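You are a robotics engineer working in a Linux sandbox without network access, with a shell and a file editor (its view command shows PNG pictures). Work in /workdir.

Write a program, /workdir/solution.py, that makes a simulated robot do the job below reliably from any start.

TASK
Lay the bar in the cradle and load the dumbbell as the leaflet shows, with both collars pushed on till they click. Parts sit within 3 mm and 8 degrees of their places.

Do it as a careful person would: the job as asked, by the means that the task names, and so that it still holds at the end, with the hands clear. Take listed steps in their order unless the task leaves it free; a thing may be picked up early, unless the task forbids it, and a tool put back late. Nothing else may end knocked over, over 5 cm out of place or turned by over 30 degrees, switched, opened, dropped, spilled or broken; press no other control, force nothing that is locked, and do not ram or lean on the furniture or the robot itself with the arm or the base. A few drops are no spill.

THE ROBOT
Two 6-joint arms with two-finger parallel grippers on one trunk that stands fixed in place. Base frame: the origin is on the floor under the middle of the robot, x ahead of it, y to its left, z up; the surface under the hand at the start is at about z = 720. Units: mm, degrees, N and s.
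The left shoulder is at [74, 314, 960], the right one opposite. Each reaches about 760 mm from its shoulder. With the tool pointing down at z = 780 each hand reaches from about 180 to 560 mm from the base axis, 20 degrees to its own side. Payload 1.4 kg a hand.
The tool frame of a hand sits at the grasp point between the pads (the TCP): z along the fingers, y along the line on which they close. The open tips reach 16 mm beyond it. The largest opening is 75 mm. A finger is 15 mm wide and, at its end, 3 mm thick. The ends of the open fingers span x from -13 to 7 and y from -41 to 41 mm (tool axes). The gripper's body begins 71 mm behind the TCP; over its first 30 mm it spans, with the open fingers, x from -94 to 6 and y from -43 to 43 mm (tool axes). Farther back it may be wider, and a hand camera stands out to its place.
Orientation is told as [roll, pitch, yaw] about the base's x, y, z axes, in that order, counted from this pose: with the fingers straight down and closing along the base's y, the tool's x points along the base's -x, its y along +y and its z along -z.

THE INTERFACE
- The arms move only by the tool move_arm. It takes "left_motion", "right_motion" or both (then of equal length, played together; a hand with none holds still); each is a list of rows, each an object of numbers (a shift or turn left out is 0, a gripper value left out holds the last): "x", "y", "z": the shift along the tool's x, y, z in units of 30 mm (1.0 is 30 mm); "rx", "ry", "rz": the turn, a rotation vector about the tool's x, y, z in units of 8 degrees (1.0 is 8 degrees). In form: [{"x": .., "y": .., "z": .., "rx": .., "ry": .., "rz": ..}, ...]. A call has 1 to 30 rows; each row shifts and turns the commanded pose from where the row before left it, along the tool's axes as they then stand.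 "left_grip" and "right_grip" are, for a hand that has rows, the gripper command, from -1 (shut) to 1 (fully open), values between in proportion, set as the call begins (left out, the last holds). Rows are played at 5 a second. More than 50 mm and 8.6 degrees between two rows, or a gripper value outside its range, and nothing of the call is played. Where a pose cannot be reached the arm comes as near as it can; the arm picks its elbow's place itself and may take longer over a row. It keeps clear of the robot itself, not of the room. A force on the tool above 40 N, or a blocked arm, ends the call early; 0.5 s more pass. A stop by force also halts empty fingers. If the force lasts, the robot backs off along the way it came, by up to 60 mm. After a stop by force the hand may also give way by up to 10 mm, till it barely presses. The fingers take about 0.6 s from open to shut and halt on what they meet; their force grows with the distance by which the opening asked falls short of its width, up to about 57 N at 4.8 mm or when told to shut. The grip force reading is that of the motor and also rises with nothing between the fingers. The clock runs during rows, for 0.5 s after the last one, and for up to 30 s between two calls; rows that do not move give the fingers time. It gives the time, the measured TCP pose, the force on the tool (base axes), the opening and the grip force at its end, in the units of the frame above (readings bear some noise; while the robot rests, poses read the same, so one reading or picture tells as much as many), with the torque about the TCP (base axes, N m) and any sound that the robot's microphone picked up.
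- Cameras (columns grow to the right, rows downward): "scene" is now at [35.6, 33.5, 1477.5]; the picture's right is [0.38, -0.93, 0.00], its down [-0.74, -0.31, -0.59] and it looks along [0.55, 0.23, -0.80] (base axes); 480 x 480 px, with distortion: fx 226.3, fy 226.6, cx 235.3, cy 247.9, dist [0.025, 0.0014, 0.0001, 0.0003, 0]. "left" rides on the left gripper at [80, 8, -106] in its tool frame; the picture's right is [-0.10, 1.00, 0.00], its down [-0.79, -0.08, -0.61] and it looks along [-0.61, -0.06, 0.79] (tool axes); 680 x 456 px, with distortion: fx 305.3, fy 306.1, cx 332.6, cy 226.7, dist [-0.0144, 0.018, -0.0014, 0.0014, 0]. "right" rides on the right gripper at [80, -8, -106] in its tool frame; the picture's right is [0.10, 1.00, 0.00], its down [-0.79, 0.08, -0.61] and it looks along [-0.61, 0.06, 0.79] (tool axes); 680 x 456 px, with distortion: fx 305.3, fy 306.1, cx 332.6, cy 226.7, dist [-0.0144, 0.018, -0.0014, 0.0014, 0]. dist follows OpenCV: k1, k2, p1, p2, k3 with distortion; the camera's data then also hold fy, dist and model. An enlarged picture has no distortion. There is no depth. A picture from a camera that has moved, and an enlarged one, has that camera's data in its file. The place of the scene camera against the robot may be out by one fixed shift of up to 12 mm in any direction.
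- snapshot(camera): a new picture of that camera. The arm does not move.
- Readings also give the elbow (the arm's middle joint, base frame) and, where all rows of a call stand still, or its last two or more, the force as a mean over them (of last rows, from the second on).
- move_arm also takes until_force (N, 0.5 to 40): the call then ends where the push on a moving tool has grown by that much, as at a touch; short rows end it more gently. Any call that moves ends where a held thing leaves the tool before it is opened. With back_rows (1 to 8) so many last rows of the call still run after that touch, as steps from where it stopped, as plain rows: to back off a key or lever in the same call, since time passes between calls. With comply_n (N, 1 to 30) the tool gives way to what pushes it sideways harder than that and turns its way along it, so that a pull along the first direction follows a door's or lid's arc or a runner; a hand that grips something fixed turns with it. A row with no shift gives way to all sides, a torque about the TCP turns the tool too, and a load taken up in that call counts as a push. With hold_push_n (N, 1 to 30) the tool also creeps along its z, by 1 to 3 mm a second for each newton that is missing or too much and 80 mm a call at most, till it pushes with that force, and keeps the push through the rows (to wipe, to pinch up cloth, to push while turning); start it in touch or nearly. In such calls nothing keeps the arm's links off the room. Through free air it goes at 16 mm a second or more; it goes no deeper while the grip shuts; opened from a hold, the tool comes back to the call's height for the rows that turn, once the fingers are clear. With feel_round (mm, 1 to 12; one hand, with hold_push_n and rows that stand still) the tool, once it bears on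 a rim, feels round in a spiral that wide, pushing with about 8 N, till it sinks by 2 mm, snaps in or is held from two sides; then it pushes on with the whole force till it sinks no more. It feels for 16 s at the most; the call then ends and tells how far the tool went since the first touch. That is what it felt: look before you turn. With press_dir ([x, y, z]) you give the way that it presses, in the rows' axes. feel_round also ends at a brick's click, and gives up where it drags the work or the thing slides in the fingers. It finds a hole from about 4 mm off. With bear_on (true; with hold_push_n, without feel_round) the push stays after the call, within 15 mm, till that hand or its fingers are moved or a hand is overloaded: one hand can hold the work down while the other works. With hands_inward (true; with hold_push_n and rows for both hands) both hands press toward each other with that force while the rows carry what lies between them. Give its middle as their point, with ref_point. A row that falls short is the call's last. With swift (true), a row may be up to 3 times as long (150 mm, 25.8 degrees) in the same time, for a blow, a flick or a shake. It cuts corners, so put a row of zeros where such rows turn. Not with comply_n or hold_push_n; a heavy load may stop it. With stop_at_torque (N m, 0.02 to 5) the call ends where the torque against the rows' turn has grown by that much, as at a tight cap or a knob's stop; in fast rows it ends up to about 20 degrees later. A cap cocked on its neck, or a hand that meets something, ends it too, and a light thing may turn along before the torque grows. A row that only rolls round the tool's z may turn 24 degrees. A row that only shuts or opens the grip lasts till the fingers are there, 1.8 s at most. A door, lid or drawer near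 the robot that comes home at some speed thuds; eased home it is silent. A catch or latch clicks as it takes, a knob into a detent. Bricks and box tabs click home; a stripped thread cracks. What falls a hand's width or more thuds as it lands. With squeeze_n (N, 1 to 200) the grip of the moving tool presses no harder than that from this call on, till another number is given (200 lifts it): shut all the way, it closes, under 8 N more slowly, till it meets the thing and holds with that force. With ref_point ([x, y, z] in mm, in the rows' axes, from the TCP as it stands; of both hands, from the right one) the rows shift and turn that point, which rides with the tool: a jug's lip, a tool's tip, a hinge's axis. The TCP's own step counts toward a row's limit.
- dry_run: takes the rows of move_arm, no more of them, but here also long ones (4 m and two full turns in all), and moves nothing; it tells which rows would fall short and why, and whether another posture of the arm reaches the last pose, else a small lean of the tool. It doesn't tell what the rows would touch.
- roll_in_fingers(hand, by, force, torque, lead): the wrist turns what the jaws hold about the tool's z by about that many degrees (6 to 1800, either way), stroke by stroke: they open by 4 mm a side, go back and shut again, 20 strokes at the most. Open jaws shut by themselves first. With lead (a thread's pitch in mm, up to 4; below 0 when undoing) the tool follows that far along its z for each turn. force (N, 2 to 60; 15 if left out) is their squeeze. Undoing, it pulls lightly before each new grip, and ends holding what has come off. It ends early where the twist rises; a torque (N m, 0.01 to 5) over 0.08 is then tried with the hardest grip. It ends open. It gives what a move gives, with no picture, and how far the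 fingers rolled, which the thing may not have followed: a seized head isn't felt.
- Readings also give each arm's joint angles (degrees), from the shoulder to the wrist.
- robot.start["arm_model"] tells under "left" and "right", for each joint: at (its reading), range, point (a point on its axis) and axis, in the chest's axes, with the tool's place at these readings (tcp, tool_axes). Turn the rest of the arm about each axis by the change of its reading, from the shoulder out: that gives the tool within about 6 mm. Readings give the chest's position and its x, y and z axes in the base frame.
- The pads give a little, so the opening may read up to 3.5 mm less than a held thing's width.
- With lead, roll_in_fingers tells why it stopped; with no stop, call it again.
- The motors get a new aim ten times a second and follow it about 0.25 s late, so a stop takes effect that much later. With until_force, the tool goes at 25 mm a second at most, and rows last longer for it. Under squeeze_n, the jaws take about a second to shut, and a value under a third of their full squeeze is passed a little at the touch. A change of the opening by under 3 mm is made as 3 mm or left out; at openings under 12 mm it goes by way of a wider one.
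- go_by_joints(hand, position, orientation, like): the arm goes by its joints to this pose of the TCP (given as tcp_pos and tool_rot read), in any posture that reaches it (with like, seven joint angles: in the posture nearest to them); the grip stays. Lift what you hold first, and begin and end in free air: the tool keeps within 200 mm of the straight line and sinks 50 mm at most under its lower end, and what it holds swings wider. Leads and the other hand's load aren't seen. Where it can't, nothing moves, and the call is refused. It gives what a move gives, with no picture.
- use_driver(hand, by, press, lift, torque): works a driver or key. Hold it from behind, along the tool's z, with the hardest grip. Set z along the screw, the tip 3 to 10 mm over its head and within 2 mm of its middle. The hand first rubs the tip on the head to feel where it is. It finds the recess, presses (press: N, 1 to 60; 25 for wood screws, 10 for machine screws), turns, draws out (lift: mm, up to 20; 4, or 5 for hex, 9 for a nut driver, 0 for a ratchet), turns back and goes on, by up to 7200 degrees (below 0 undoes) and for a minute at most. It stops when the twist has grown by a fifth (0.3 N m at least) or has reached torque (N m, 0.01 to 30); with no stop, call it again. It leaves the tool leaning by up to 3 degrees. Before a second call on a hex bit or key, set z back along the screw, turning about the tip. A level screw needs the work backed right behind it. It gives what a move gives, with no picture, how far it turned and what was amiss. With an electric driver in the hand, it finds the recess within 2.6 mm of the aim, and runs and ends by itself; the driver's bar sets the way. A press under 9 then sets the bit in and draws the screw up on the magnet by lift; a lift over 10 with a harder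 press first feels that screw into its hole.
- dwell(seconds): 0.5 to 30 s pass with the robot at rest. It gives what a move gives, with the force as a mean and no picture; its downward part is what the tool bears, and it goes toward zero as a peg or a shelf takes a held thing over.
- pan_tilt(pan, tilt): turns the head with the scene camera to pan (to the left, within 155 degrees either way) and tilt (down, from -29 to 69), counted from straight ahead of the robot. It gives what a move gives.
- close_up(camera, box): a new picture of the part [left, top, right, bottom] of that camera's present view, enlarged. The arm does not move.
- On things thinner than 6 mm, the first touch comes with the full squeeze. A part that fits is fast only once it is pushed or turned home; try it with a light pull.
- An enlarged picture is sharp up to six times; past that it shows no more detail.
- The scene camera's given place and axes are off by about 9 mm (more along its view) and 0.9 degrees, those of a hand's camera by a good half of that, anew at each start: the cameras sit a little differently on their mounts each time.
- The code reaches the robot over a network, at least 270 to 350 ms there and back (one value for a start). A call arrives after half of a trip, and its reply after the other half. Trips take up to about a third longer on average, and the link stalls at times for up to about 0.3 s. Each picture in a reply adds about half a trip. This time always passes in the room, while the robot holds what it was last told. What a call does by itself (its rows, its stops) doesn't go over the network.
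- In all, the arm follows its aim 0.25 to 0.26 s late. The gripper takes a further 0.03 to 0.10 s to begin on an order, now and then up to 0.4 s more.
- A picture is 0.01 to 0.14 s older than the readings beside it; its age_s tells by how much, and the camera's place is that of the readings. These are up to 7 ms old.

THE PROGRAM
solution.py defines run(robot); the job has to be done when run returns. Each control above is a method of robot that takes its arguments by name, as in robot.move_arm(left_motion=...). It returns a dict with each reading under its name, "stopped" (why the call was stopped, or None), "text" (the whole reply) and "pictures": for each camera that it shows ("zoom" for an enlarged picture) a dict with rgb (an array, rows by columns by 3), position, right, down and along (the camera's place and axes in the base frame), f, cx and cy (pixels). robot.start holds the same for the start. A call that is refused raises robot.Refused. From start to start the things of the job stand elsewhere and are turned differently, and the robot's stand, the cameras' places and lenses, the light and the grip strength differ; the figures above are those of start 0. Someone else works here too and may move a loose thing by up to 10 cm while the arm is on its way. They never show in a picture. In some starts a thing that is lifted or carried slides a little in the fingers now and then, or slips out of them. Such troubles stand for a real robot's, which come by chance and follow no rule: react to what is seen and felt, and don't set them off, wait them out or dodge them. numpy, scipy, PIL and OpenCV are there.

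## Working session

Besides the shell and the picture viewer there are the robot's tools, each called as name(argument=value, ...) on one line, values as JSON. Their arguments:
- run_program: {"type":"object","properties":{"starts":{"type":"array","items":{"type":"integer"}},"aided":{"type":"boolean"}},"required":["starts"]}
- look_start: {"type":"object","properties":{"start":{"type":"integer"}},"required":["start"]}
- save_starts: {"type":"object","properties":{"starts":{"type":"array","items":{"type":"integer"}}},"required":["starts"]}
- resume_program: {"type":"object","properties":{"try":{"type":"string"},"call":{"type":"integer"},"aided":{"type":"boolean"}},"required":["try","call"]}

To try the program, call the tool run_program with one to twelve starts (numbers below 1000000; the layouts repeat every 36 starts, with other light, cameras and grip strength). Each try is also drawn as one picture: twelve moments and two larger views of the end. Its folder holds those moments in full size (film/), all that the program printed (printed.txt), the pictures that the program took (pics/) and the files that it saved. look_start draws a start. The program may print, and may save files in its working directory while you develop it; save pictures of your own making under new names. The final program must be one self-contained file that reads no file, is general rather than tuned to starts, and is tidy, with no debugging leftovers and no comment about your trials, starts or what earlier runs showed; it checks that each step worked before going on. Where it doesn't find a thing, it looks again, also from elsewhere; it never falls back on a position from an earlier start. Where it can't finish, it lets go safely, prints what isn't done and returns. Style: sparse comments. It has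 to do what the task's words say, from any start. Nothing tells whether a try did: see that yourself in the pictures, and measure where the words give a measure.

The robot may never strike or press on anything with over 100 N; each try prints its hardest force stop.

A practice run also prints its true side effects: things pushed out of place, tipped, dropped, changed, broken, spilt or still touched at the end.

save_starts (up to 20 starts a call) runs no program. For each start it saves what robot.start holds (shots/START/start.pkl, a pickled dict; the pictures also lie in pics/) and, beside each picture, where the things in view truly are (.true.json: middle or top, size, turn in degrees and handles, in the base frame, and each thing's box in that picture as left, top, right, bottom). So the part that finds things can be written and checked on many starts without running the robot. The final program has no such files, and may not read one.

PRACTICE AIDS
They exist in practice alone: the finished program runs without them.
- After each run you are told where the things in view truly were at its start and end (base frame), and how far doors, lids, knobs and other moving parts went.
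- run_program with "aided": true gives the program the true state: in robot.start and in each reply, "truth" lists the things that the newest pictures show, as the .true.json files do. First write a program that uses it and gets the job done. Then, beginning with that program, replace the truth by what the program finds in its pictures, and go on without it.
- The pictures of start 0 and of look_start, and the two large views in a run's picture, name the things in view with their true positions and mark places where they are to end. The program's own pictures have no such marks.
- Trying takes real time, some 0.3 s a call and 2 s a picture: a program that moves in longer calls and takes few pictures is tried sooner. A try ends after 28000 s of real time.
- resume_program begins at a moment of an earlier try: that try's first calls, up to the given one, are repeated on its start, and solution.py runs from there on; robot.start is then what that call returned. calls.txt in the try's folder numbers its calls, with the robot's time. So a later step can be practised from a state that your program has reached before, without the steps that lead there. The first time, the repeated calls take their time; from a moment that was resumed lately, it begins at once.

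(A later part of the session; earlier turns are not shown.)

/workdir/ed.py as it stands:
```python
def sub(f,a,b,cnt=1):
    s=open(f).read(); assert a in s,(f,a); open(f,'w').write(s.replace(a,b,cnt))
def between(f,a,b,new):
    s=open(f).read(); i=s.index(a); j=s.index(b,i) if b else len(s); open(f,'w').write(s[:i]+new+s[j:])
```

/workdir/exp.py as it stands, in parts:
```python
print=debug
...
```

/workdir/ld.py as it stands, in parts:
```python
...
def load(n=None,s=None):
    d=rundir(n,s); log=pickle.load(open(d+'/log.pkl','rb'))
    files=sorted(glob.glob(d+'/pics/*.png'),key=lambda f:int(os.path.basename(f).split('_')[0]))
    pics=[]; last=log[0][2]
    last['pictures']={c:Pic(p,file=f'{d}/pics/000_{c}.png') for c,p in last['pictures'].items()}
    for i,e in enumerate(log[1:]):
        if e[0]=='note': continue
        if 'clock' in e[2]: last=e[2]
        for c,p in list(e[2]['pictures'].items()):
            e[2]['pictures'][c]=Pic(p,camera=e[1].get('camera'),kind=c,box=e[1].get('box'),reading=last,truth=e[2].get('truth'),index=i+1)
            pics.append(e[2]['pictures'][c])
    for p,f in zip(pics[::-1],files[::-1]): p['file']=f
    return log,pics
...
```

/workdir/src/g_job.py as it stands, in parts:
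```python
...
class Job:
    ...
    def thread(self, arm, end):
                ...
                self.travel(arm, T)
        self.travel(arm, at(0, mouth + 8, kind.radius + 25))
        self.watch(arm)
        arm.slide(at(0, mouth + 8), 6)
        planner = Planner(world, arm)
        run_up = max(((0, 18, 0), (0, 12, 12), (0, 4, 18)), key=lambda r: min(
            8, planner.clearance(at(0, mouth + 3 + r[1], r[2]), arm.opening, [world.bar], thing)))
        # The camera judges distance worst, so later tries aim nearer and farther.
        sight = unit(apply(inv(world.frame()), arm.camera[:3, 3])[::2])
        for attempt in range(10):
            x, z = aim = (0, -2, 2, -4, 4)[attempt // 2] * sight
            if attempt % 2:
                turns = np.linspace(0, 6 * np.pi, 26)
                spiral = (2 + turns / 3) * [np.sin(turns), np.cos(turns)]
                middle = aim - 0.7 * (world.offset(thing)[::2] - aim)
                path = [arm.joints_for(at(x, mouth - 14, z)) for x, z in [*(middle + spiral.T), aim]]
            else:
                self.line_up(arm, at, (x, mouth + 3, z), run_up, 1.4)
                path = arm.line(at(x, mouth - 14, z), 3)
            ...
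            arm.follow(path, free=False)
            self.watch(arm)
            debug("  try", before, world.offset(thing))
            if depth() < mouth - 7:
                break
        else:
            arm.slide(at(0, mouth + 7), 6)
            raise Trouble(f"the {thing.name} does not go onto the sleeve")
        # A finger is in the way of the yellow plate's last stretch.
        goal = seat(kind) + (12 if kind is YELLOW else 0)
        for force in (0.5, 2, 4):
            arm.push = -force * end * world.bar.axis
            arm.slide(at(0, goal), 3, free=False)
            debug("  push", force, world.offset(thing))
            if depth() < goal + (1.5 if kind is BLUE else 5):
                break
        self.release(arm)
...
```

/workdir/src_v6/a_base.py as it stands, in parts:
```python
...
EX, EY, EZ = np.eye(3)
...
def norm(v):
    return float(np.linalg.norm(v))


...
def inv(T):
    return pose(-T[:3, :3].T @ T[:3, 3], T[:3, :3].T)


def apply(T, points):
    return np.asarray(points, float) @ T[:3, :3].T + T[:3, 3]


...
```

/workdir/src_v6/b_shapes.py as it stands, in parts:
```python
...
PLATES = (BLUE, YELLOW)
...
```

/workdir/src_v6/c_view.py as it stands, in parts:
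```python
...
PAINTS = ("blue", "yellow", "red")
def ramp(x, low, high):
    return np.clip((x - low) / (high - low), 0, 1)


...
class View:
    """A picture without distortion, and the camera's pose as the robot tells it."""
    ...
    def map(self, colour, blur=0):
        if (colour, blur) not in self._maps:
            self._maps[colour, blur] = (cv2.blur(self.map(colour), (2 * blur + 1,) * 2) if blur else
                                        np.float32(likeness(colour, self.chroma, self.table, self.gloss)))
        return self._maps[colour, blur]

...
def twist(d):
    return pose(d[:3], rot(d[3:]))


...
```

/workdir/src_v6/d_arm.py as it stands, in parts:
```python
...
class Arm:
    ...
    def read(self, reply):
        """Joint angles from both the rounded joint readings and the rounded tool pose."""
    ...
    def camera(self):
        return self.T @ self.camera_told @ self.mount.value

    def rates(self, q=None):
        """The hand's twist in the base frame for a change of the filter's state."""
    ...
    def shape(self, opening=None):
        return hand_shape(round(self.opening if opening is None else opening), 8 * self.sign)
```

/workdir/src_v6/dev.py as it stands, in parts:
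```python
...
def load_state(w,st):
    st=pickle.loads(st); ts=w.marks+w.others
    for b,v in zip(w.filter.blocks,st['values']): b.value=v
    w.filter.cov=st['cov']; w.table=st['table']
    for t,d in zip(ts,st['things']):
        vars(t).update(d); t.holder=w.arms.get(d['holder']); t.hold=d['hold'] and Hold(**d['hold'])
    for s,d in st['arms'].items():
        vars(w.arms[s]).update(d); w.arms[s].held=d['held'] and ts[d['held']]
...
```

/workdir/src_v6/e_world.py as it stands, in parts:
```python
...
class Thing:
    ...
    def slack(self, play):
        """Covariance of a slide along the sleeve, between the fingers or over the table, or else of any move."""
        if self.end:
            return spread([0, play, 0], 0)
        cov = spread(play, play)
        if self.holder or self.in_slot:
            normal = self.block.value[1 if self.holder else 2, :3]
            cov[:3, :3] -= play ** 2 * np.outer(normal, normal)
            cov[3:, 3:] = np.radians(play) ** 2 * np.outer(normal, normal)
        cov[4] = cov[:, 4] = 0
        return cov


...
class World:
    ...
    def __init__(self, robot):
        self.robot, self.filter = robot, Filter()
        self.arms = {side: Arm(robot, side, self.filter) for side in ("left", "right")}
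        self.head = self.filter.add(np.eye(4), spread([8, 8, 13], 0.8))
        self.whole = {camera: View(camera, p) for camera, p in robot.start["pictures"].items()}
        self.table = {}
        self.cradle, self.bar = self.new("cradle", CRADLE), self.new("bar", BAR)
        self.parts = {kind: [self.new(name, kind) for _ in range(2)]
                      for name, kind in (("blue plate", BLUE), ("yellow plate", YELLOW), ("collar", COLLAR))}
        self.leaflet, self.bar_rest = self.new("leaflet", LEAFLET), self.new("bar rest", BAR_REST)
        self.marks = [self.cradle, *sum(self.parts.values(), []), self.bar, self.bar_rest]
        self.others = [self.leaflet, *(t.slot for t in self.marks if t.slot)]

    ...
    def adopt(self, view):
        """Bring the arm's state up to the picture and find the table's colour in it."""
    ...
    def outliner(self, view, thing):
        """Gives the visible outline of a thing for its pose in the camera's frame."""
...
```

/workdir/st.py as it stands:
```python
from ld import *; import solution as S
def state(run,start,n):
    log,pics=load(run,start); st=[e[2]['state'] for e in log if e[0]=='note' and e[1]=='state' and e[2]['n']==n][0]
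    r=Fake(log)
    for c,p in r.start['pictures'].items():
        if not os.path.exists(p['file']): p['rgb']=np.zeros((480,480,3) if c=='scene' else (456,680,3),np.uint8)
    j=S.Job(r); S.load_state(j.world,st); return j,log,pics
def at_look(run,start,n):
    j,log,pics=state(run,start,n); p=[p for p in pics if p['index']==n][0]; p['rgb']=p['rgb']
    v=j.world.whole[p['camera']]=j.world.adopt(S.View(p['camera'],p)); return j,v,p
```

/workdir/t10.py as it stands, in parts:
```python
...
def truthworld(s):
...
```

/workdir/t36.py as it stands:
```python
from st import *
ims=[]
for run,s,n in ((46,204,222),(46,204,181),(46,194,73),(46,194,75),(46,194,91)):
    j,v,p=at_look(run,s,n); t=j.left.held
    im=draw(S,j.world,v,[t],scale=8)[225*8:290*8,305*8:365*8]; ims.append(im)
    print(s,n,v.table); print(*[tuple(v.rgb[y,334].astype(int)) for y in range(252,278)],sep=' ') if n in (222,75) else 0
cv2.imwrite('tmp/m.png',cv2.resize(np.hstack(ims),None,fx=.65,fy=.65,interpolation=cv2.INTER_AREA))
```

View /workdir/tmp/m.png

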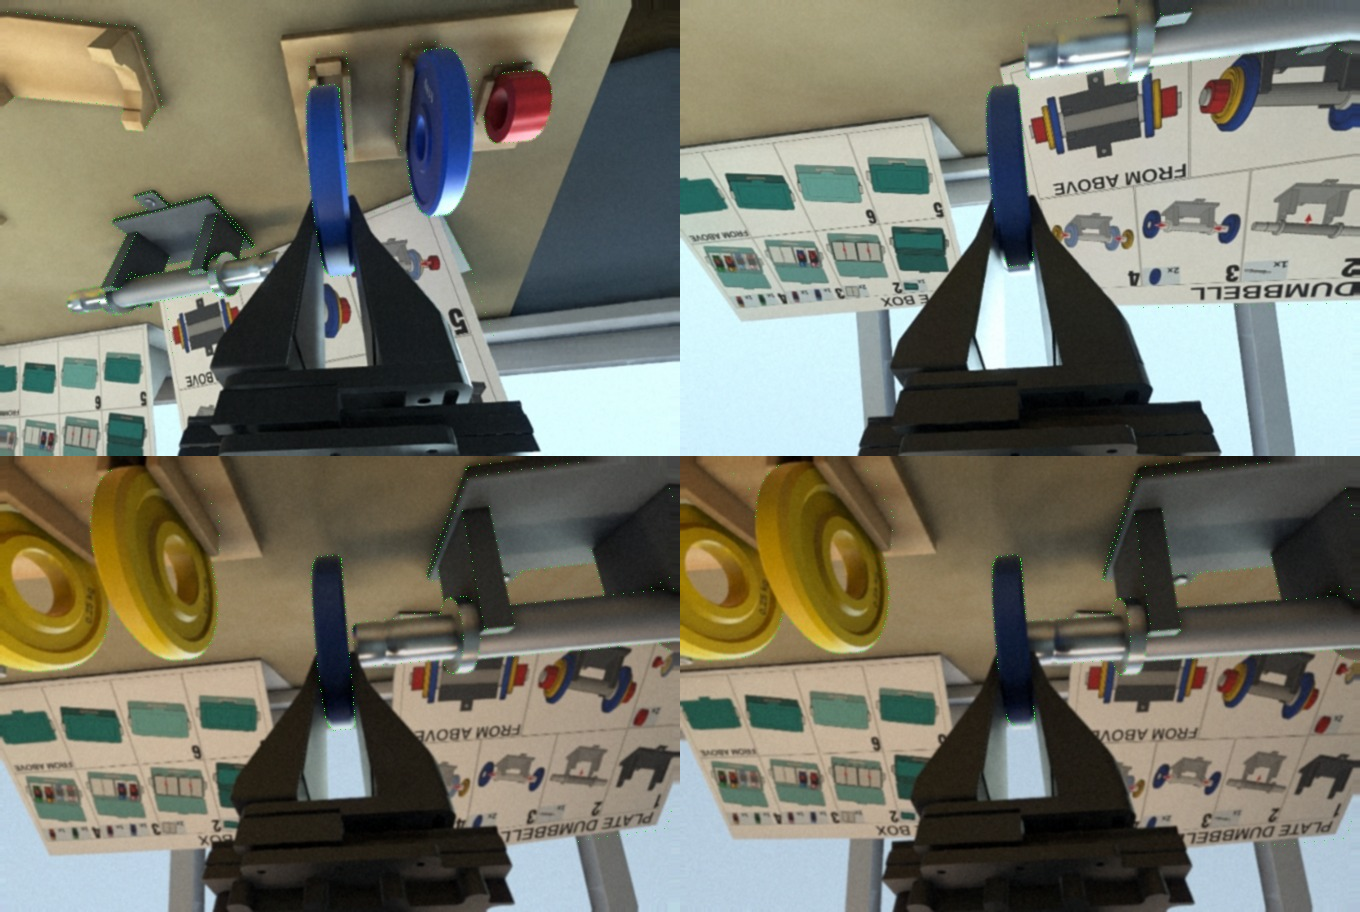

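```bash
cd /workdir && ls runs/046_start204/pics/*.png | head -8 | tr '\n' ' '; python3 - <<'E'
from ed import *
sub('ld.py',"    for i,e in enumerate(log[1:]):\n        if e[0]=='note': continue\n","    for i,e in enumerate([e for e in log[1:] if e[0]!='note']):\n")
E
python3 t36.py | sed 's/np.int64//g; s/(\([0-9]*\))/\1/g; s/, /,/g'
```

```text
runs/046_start204/pics/000_left.png runs/046_start204/pics/000_right.png runs/046_start204/pics/000_scene.png runs/046_start204/pics/007_scene.png runs/046_start204/pics/008_zoom.png runs/046_start204/pics/011_left.png runs/046_start204/pics/013_left.png runs/046_start204/pics/016_left.png 204 222 [-0.26  0.09  5.06]
(12,20,31) (13,21,32) (15,24,34) (19,25,35) (23,28,39) (27,31,42) (31,36,48) (36,41,53) (41,46,58) (46,52,64) (50,56,69) (52,60,75) (58,67,85) (69,81,101) (87,102,123) (112,131,153) (141,165,187) (171,198,217) (199,227,240) (225,248,252) (237,254,254) (239,254,254) (237,254,254) (230,252,253) (219,247,251) (214,246,253)
204 181 [-0.26  0.09  5.  ]
194 73 [-0.41  0.08  4.86]
194 75 [-0.41  0.08  4.83]
(12,16,35) (16,21,39) (20,25,44) (22,26,46) (25,28,48) (28,31,52) (32,35,57) (33,37,59) (33,38,60) (36,42,65) (41,49,72) (48,56,78) (57,66,88) (71,81,102) (91,102,121) (114,126,143) (138,152,167) (163,178,190) (187,200,211) (203,214,224) (206,216,226) (199,212,223) (190,205,218) (184,203,217) (182,202,217) (182,200,216)
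194 91 [-0.41  0.08  4.87]
```

View /workdir/tmp/m.png

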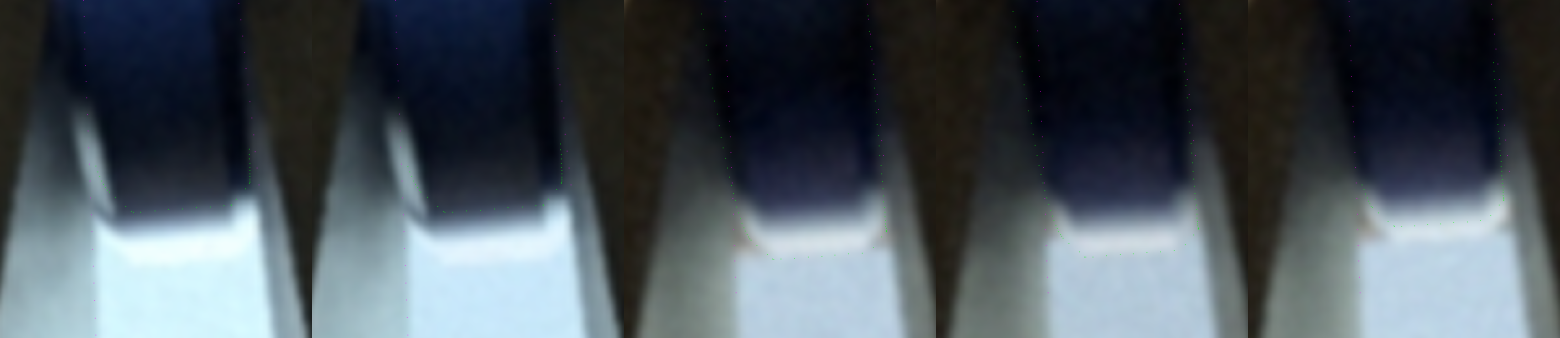

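```bash
cd /workdir && cat t10.py | head -30; cat > t37.py <<'E'
# cache of in-hand looks: prior pose in camera frame, true centre in camera frame
from st import *
from t10 import truthworld
import sys
cases=[]
for d in sorted(glob.glob('runs/037_*')+glob.glob('runs/038_*')+glob.glob('runs/044_*')+glob.glob('runs/046_*')):
    run,s=int(d[5:8]),int(d.split('start')[1]); log,pics=load(run,s)
    C=truthworld(s%36).cradle.centre
    states={e[2]['n']:e[2]['state'] for e in log if e[0]=='note' and e[1]=='state'}
    for e in log:
        if e[0]=='note' and e[1]=='look':
            k=e[2]; st=pickle.loads(states[k['n']]); h=st['arms'][k['camera']]['held']
            if h and h<7:
                name,T,m=k['things'][h]; cr=k['things'][0][1]
                tr=[S.apply(cr,np.array(x['centre'])-C) for x in k['truth'] or [] if name.split()[0] in x['name'] and 'rope' not in x['name']]
                tr=[c for c in tr if S.norm(c-T[:3,3])<16]
                if tr and S.norm(T[:3,3]-cr[:3,3])<230: cases.append((run,s,k['n'],name,S.apply(S.inv(k['arm'][k['camera']]),tr[0])))
pickle.dump(cases,open('tmp/held.pkl','wb')); print(len(cases))
E
time python3 t37.py
```

```text
import sys,time; from ld import *; import solution as S
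def truthworld(s):
    st=pickle.load(open(f'shots/{s}/start.pkl','rb')); r=Fake([(0,0,st)]); w=S.World(r)
    tr=json.load(open(f'shots/{s}/pics/000_scene.true.json'))['things']
    Z=w.filter.rows(); C=S.spread(1,1)
    def put(t,x,yaw,z=None): t.put(S.pose([*x['centre'][:2],z or x['centre'][2]],S.about(S.EZ,yaw)),C,Z)
    for k,n in ((S.BLUE,'blue weight'),(S.YELLOW,'yellow weight'),(S.COLLAR,'red collar')):
        for t,x in zip(w.parts[k],sorted([x for x in tr if n in x['name']],key=lambda x:-x['centre'][1])): put(t,x,x['yaw'])
    x=[x for x in tr if x['name']=='dumbbell bar'][0]; put(w.bar,x,x['yaw']+90)
    x=[x for x in tr if x['name']=='bar rest'][0]; put(w.bar_rest,x,x['yaw']+90,720)
    c=np.round((np.array(x['centre'][:2])-[0,40])/50)*50+[170,40]
    c={24:(620,140),33:(570,240),35:(620,90)}.get(s,c)
    put(w.cradle,{'centre':c},0,720)
    return w
if __name__=='__main__':
  for s in range(36):
    w=truthworld(s); t0=time.time(); P={k[0]:S.Planner(w,a) for k,a in w.arms.items()}
    pass
    B,Y,C=[w.parts[k] for k in (S.BLUE,S.YELLOW,S.COLLAR)]
    out=[]
    for a,t,e in (('l',w.bar,0),('l',B[1],-1),('l',B[0],1),('l',Y[0],1),('r',Y[1],-1),('l',C[0],1),('r',C[1],-1)):
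        t.known=True
        p=S.Planner(w,P[a].arm); c,h,sg,ro=p.grasp(t,e); t.known=False
        out.append((f'{c:4.1f}' + (f' {h.at.round()} {h.along} {ro}' if t.kind is S.BAR else f' {h.at[0]:.0f}')) if h else '     -      ')
    print(s,w.cradle.centre[:2],' '.join(out),round(time.time()-t0,1))
1150
real	0m7.065s
user	0m10.812s
sys	0m1.381s
```

```bash
cd /workdir && cat > t38.py <<'E'
import os; os.environ['OMP_NUM_THREADS']=os.environ['OPENBLAS_NUM_THREADS']='1'
from st import *
import inspect,textwrap,itertools,sys,multiprocessing as mp
cv2.setNumThreads(1)
src=textwrap.dedent(inspect.getsource(S.View.edges))
def variant(*pairs):
    s=src
    for a,b in pairs: assert a in s,a; s=s.replace(a,b)
    ns=dict(vars(S)); exec(s,ns); return ns['edges']
exec(open('tmp/variants.py').read())
cases=pickle.load(open('tmp/held.pkl','rb'))
def do(g):
    (run,s),cs=g; out=[]
    j,log,pics=state(run,s,cs[0][2]); states={e[2]['n']:e[2]['state'] for e in log if e[0]=='note' and e[1]=='state'}
    for _,_,n,name,true in (cs[::2] if s!=204 else cs[:6]):
        S.load_state(j.world,states[n]); w=j.world; p=[p for p in pics if p['index']==n][0]
        if 'file' not in p: continue
        v=w.adopt(S.View(p['camera'],dict(p,rgb=p['rgb']))); t=w.arms[p['camera']].held; k=t.kind; res=[]
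        for f in V.values():
            S.View.edges=f
            fit=w.fit(v,k.colour,t.T,t.rates(),k.shape.radius,w.outliner(v,t),t.slack(5))
            res.append(np.r_[(t.block.value@S.twist(fit.twist))[:3,3]-true,fit.support] if fit else np.full(4,np.nan))
        out.append((run,s,n,name,np.array(res)))
    return out
if __name__=='__main__':
    G=[(k,list(g)) for k,g in itertools.groupby(cases,key=lambda c:c[:2])]
    R=sum(mp.Pool(2).map(do,G,1),[]); pickle.dump(R,open('tmp/heldres.pkl','wb'))
    for name in ('blue plate','yellow plate','collar'):
        A=np.array([r[4] for r in R if r[3]==name]); E=np.hypot(A[...,0],A[...,2])
        for i,vn in enumerate(V): print(name,vn,len(A),'med %.2f 90%% %.2f >2.5: %d >4: %d  support mean %.3f <.65: %d'%(np.nanmedian(E[:,i]),np.nanpercentile(E[:,i],90),(E[:,i]>2.5).sum(),(E[:,i]>4).sum(),np.nanmean(A[:,i,3]),(A[:,i,3]<.65).sum()),np.nanmedian(A[:,i,:3],0))
    for r in R:
        E=np.hypot(r[4][:,0],r[4][:,2])
        if E.max()>3.5: print(*r[:4],E.round(1),r[4][:,3])
E
cat > tmp/variants.py <<'E'
def soft(lo,hi): return variant(("    place = t +","""    step = rgb[:, 2:] - rgb[:, :-2]
    if colour in PAINTS: clear = clear * ramp((step[:, 1:-11] * step[:, 6:-6]).sum(2) / (b * b + 1e-6), %g, %g)
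    place = t +"""%(lo,hi)))
V=dict(old=variant(),a=soft(.5,.25),b=soft(.4,.15))
E
time python3 t38.py
```

```text
blue plate old 205 med 0.83 90% 1.85 >2.5: 13 >4: 11  support mean 0.907 <.65: 2 [0.22 0.03 0.46]
blue plate a 205 med 0.83 90% 1.60 >2.5: 10 >4: 7  support mean 0.828 <.65: 8 [0.23 0.02 0.46]
blue plate b 205 med 0.90 90% 1.92 >2.5: 15 >4: 10  support mean 0.753 <.65: 29 [0.21 0.03 0.49]
yellow plate old 173 med 0.79 90% 1.97 >2.5: 12 >4: 7  support mean 0.907 <.65: 0 [ 0.23 -0.03  0.26]
yellow plate a 173 med 0.79 90% 1.80 >2.5: 10 >4: 7  support mean 0.836 <.65: 3 [ 0.3  -0.03  0.24]
yellow plate b 173 med 0.81 90% 1.86 >2.5: 12 >4: 7  support mean 0.770 <.65: 25 [ 0.31 -0.05  0.22]
collar old 163 med 1.44 90% 2.21 >2.5: 12 >4: 2  support mean 0.884 <.65: 1 [ 0.82 -0.18  0.75]
collar a 163 med 1.43 90% 2.16 >2.5: 11 >4: 2  support mean 0.842 <.65: 3 [ 0.82 -0.18  0.75]
collar b 163 med 1.40 90% 2.19 >2.5: 11 >4: 1  support mean 0.792 <.65: 11 [ 0.8  -0.19  0.76]
37 100 176 collar [3.6 3.6 3.5] [0.76 0.76 0.74]
37 102 225 collar [4.2 1.6 2.5] [0.78 0.76 0.75]
37 92 138 yellow plate [1.5 1.8 4.5] [0.96 0.86 0.79]
38 114 149 yellow plate [4.1 0.6 0.3] [0.84 0.77 0.69]
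38 142 293 collar [3.9 4.1 4.1] [0.8  0.78 0.76]
38 88 133 yellow plate [4.5 4.1 3.9] [0.89 0.77 0.69]
38 88 139 yellow plate [6.5 7.4 7.3] [0.86 0.8  0.78]
38 88 143 yellow plate [4.3 4.2 4.2] [0.87 0.84 0.8 ]
38 88 147 yellow plate [5.2 5.7 5.9] [0.88 0.82 0.78]
44 147 173 yellow plate [8.7 8.9 9.3] [0.87 0.76 0.72]
44 147 177 yellow plate [7.9 7.9 8. ] [0.87 0.82 0.74]
44 152 80 blue plate [ 3.7 12.3  1.8] [0.64 0.5  0.63]
44 156 263 collar [4.  5.  3.8] [0.82 0.79 0.79]
44 157 140 yellow plate [3.9 3.8 3.6] [0.82 0.7  0.58]
44 157 150 yellow plate [0.8 1.  3.8] [0.8  0.72 0.56]
46 181 215 collar [3.4 3.6 3.4] [0.79 0.79 0.79]
46 190 123 yellow plate [0.8 6.  5.8] [0.87 0.72 0.68]
46 194 80 blue plate [7.  0.9 1.2] [0.89 0.86 0.69]
46 194 84 blue plate [6.3 0.6 4.7] [0.92 0.79 0.63]
46 194 88 blue plate [7.  1.2 4.3] [0.9  0.81 0.68]
46 194 93 blue plate [6.3 8.3 5.1] [0.92 0.8  0.79]
46 194 101 blue plate [6.3 0.4 4.2] [0.88 0.87 0.74]
46 204 50 blue plate [10.8  1.4  1.4] [0.95 0.8  0.76]
46 204 53 blue plate [10.1 10.5 10.9] [0.86 0.8  0.74]
46 204 55 blue plate [ 9.7  9.9 10.3] [0.86 0.8  0.7 ]
46 204 57 blue plate [10.  10.4 10.5] [0.84 0.81 0.73]
46 204 60 blue plate [ 9.8 10.2 10.7] [0.83 0.81 0.76]
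46 204 62 blue plate [10.  10.6 11. ] [0.86 0.79 0.71]
46 215 70 blue plate [1.  1.  6.9] [0.94 0.82 0.76]
real	0m59.843s
user	1m54.934s
sys	0m1.079s
```

```bash
cd /workdir && sed 's/<230/<400/; s/held.pkl/held2.pkl/; s/<16\]/<25]/; s/,tr\[0\])))$/,tr[0]),S.apply(S.inv(k["arm"][k["camera"]]),T[:3,3]),-k["arm"][k["camera"]][2,:3],h,k["camera"]))/' t37.py > t39.py && python3 t39.py && python3 - <<'E'
from ld import *
c=pickle.load(open('tmp/held2.pkl','rb'))
for a,b in zip(c,c[1:]):
    if a[:2]==b[:2] and a[7:]==b[7:] and b[2]-a[2]<8 and 'plate' in a[3]:
        d=(b[4]-a[4])[::2]; e=(b[5]-a[5])[::2]
        if np.hypot(*d)>3.2 or np.hypot(*e)>3.2: print(*b[:4],'true',d.round(1),'est',e.round(1),'g',a[6][::2],b[6][::2],'  <<<' if np.hypot(*(d-e))>3 else '')
E
```

```text
1414
37 100 104 yellow plate true [2.3 1.8] est [2.6 3.2] g [0.18 0.98] [0.41 0.91] 
37 102 73 blue plate true [2.5 2.6] est [2.9 1.8] g [0.17 0.99] [0.64 0.77] 
37 102 147 yellow plate true [3.1 0.9] est [2.  2.7] g [0.33 0.94] [0.42 0.91] 
37 76 83 blue plate true [ 1.7 -3.3] est [0. 0.] g [0.09 1.  ] [0.5  0.87]   <<<
37 94 52 blue plate true [ 2.7 -2.1] est [ 0.1 -0.1] g [0. 1.] [0.49 0.87]   <<<
37 94 134 yellow plate true [ 1.  -3.4] est [-0.3 -0.4] g [-0.09  1.  ] [0.5  0.87]   <<<
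37 98 167 yellow plate true [3.  1.4] est [2.7 1.3] g [0.58 0.81] [0.57 0.82] 
37 99 66 blue plate true [ 3.3 -0.3] est [4.2 1. ] g [0.09 1.  ] [0.58 0.82] 
38 118 105 blue plate true [ 0.7 -0.1] est [-3.2  2.6] g [0.71 0.71] [0.71 0.71]   <<<
38 122 136 blue plate true [0.8 3.3] est [0.7 3.7] g [-0.  1.] [0.42 0.91] 
38 123 53 blue plate true [2.1 3.4] est [1.9 1.2] g [0.17 0.99] [0.57 0.82] 
38 123 57 blue plate true [ 3.6 -0.8] est [3.2 1.6] g [0.57 0.82] [0.57 0.82] 
38 127 138 yellow plate true [ 2.5 -2.6] est [-0.4  0.3] g [-0.34  0.94] [0.43 0.9 ]   <<<
38 142 111 blue plate true [0.6 3.5] est [2.  5.8] g [-0.01  0.66] [0.86 0.51] 
38 88 133 yellow plate true [ 0.1 -0.7] est [ 1.  -5.2] g [0.49 0.87] [0.58 0.81]   <<<
44 144 96 blue plate true [-1.8 -3. ] est [-0.1  0.7] g [-0.02  0.63] [0.87 0.49]   <<<
44 147 74 blue plate true [ 0.3 -0.1] est [2.1 4.9] g [0.64 0.77] [0.65 0.76]   <<<
44 147 124 yellow plate true [1.9 3.3] est [2.1 2.7] g [-0.56  0.83] [0.43 0.9 ] 
44 147 171 yellow plate true [0.3 0.8] est [-3.1  9.3] g [0.77 0.64] [0.76 0.65]   <<<
44 148 58 blue plate true [3.8 0.7] est [3.  0.9] g [0.08 1.  ] [0.63 0.78] 
44 152 80 blue plate true [10.5  8.1] est [-0.  0.] g [0.09 1.  ] [0.43 0.9 ]   <<<
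44 152 84 blue plate true [ 0.3 -0.9] est [9.4 7.6] g [0.43 0.9 ] [0.43 0.9 ]   <<<
44 152 130 yellow plate true [2.6 3. ] est [2.7 3.9] g [0.09 1.  ] [0.42 0.91] 
44 152 167 yellow plate true [2.1 3.2] est [1.9 3.1] g [0.42 0.91] [0.43 0.9 ] 
44 167 82 blue plate true [0.9 3.7] est [0.5 3.1] g [0.78 0.62] [0.53 0.72] 
44 167 104 blue plate true [2.9 1.8] est [2.4 1.9] g [0.57 0.82] [0.57 0.82] 
44 167 151 yellow plate true [5.8 4.2] est [5.9 4.9] g [0.77 0.64] [0.43 0.9 ] 
46 181 54 blue plate true [4.1 4.6] est [3.9 4.2] g [0.17 0.99] [0.63 0.77] 
46 189 49 blue plate true [ 4.  -0.9] est [2.7 0.9] g [-0.  1.] [0.63 0.77] 
46 190 72 blue plate true [ 3.8 -0.6] est [3.4 1.1] g [-0.02  1.  ] [0.7  0.71] 
46 191 129 yellow plate true [1.7 3.6] est [1.1 4.1] g [0.09 1.  ] [0.43 0.9 ] 
46 194 75 blue plate true [ 0.5 -0.5] est [-1.3  5.4] g [0.64 0.77] [0.64 0.76]   <<<
46 199 139 yellow plate true [ 1.3 -2.9] est [-0.4 -0.4] g [-0.33  0.94] [0.42 0.91]   <<<
46 204 50 blue plate true [ 0.5 -1.8] est [-1.9  9.1] g [0.24 0.97] [0.76 0.65]   <<<
46 204 131 blue plate true [ 3.8 -0.8] est [0.  0.3] g [0.71 0.7 ] [0.71 0.7 ]   <<<
46 204 134 blue plate true [-3.9  0.2] est [-0.1 -0.1] g [0.71 0.7 ] [0.71 0.71]   <<<
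46 204 173 blue plate true [ 3.8 -0.2] est [0.  0.2] g [0.71 0.7 ] [0.71 0.7 ]   <<<
46 204 177 blue plate true [-3.8  0.4] est [-0.1 -0. ] g [0.71 0.7 ] [0.7  0.71]   <<<
46 209 87 blue plate true [1.1 1.5] est [2.4 2.6] g [0.09 0.52] [0.66 0.75] 
```

```bash
cd /workdir && sed -i 's/key=c\[7:\],tuple(w.arms\[c\[8\]\].set_down.ravel())/key=c[7:]/; s/if key!=last: cur={}/if key!=last or n-ln>9: cur={}\n        ln=n/' t40.py && time python3 t40.py
```

```text
blue plate old 380 med 0.75 90% 1.47 >2.5: 16 >4: 15
blue plate .3 380 med 0.75 90% 1.37 >2.5: 0 >4: 0
blue plate .2 380 med 0.77 90% 1.37 >2.5: 0 >4: 0
blue plate .2a 380 med 0.78 90% 1.38 >2.5: 4 >4: 4
blue plate .12 380 med 0.79 90% 1.41 >2.5: 5 >4: 5
yellow plate old 361 med 0.74 90% 1.28 >2.5: 6 >4: 4
yellow plate .3 361 med 0.74 90% 1.32 >2.5: 2 >4: 0
yellow plate .2 361 med 0.74 90% 1.35 >2.5: 2 >4: 0
yellow plate .2a 361 med 0.75 90% 1.34 >2.5: 3 >4: 1
yellow plate .12 361 med 0.74 90% 1.38 >2.5: 2 >4: 0
44 147 74 blue plate [5.4 0.7 0.7 0.8 5.2] [ 0.6 -0.3]
44 152 80 blue plate [0.7 1.7 2.3 4.8 4.4] [-1.8  1.4]
44 152 84 blue plate [1.1 1.8 2.3 5.6 5.2] [-1.5  1.8]
44 152 86 blue plate [0.4 0.9 1.2 5.  4.6] [-0.5  1.1]
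44 152 88 blue plate [0.5 0.8 1.1 5.1 4.7] [-0.8  0.8]
44 152 130 yellow plate [0.1 0.1 0.2 4.9 0.3] [-0.1  0.1]
real	5m30.626s
user	10m37.838s
sys	0m1.803s
```

```bash
cd /workdir && python3 - <<'E'
from ed import *
sub('src/e_world.py','''        cov[4] = cov[:, 4] = 0
''','''        if self.holder and self.kind in PLATES:
            # A plate slides the way its weight pulls; other shifts are more likely a sheen on its rim.
            cov[:3, :3] = cov[:3, :3] / 14 + play ** 2 * np.outer(*[self.T[2, :3] * [1, 0, 1]] * 2)
        cov[4] = cov[:, 4] = 0
''')
sub('src/g_job.py','''arm.camera[:3, 3])[::2])
        for attempt in range(10):
            x, z = aim = (0, -2, 2, -4, 4)[''','''arm.camera[:3, 3] + kind.radius * EZ)[::2])
        for attempt in range(14):
            x, z = aim = (0, -2, 2, -4, 4, -7, -10)[''')
E
./build.sh
```

```text
(no output)
```

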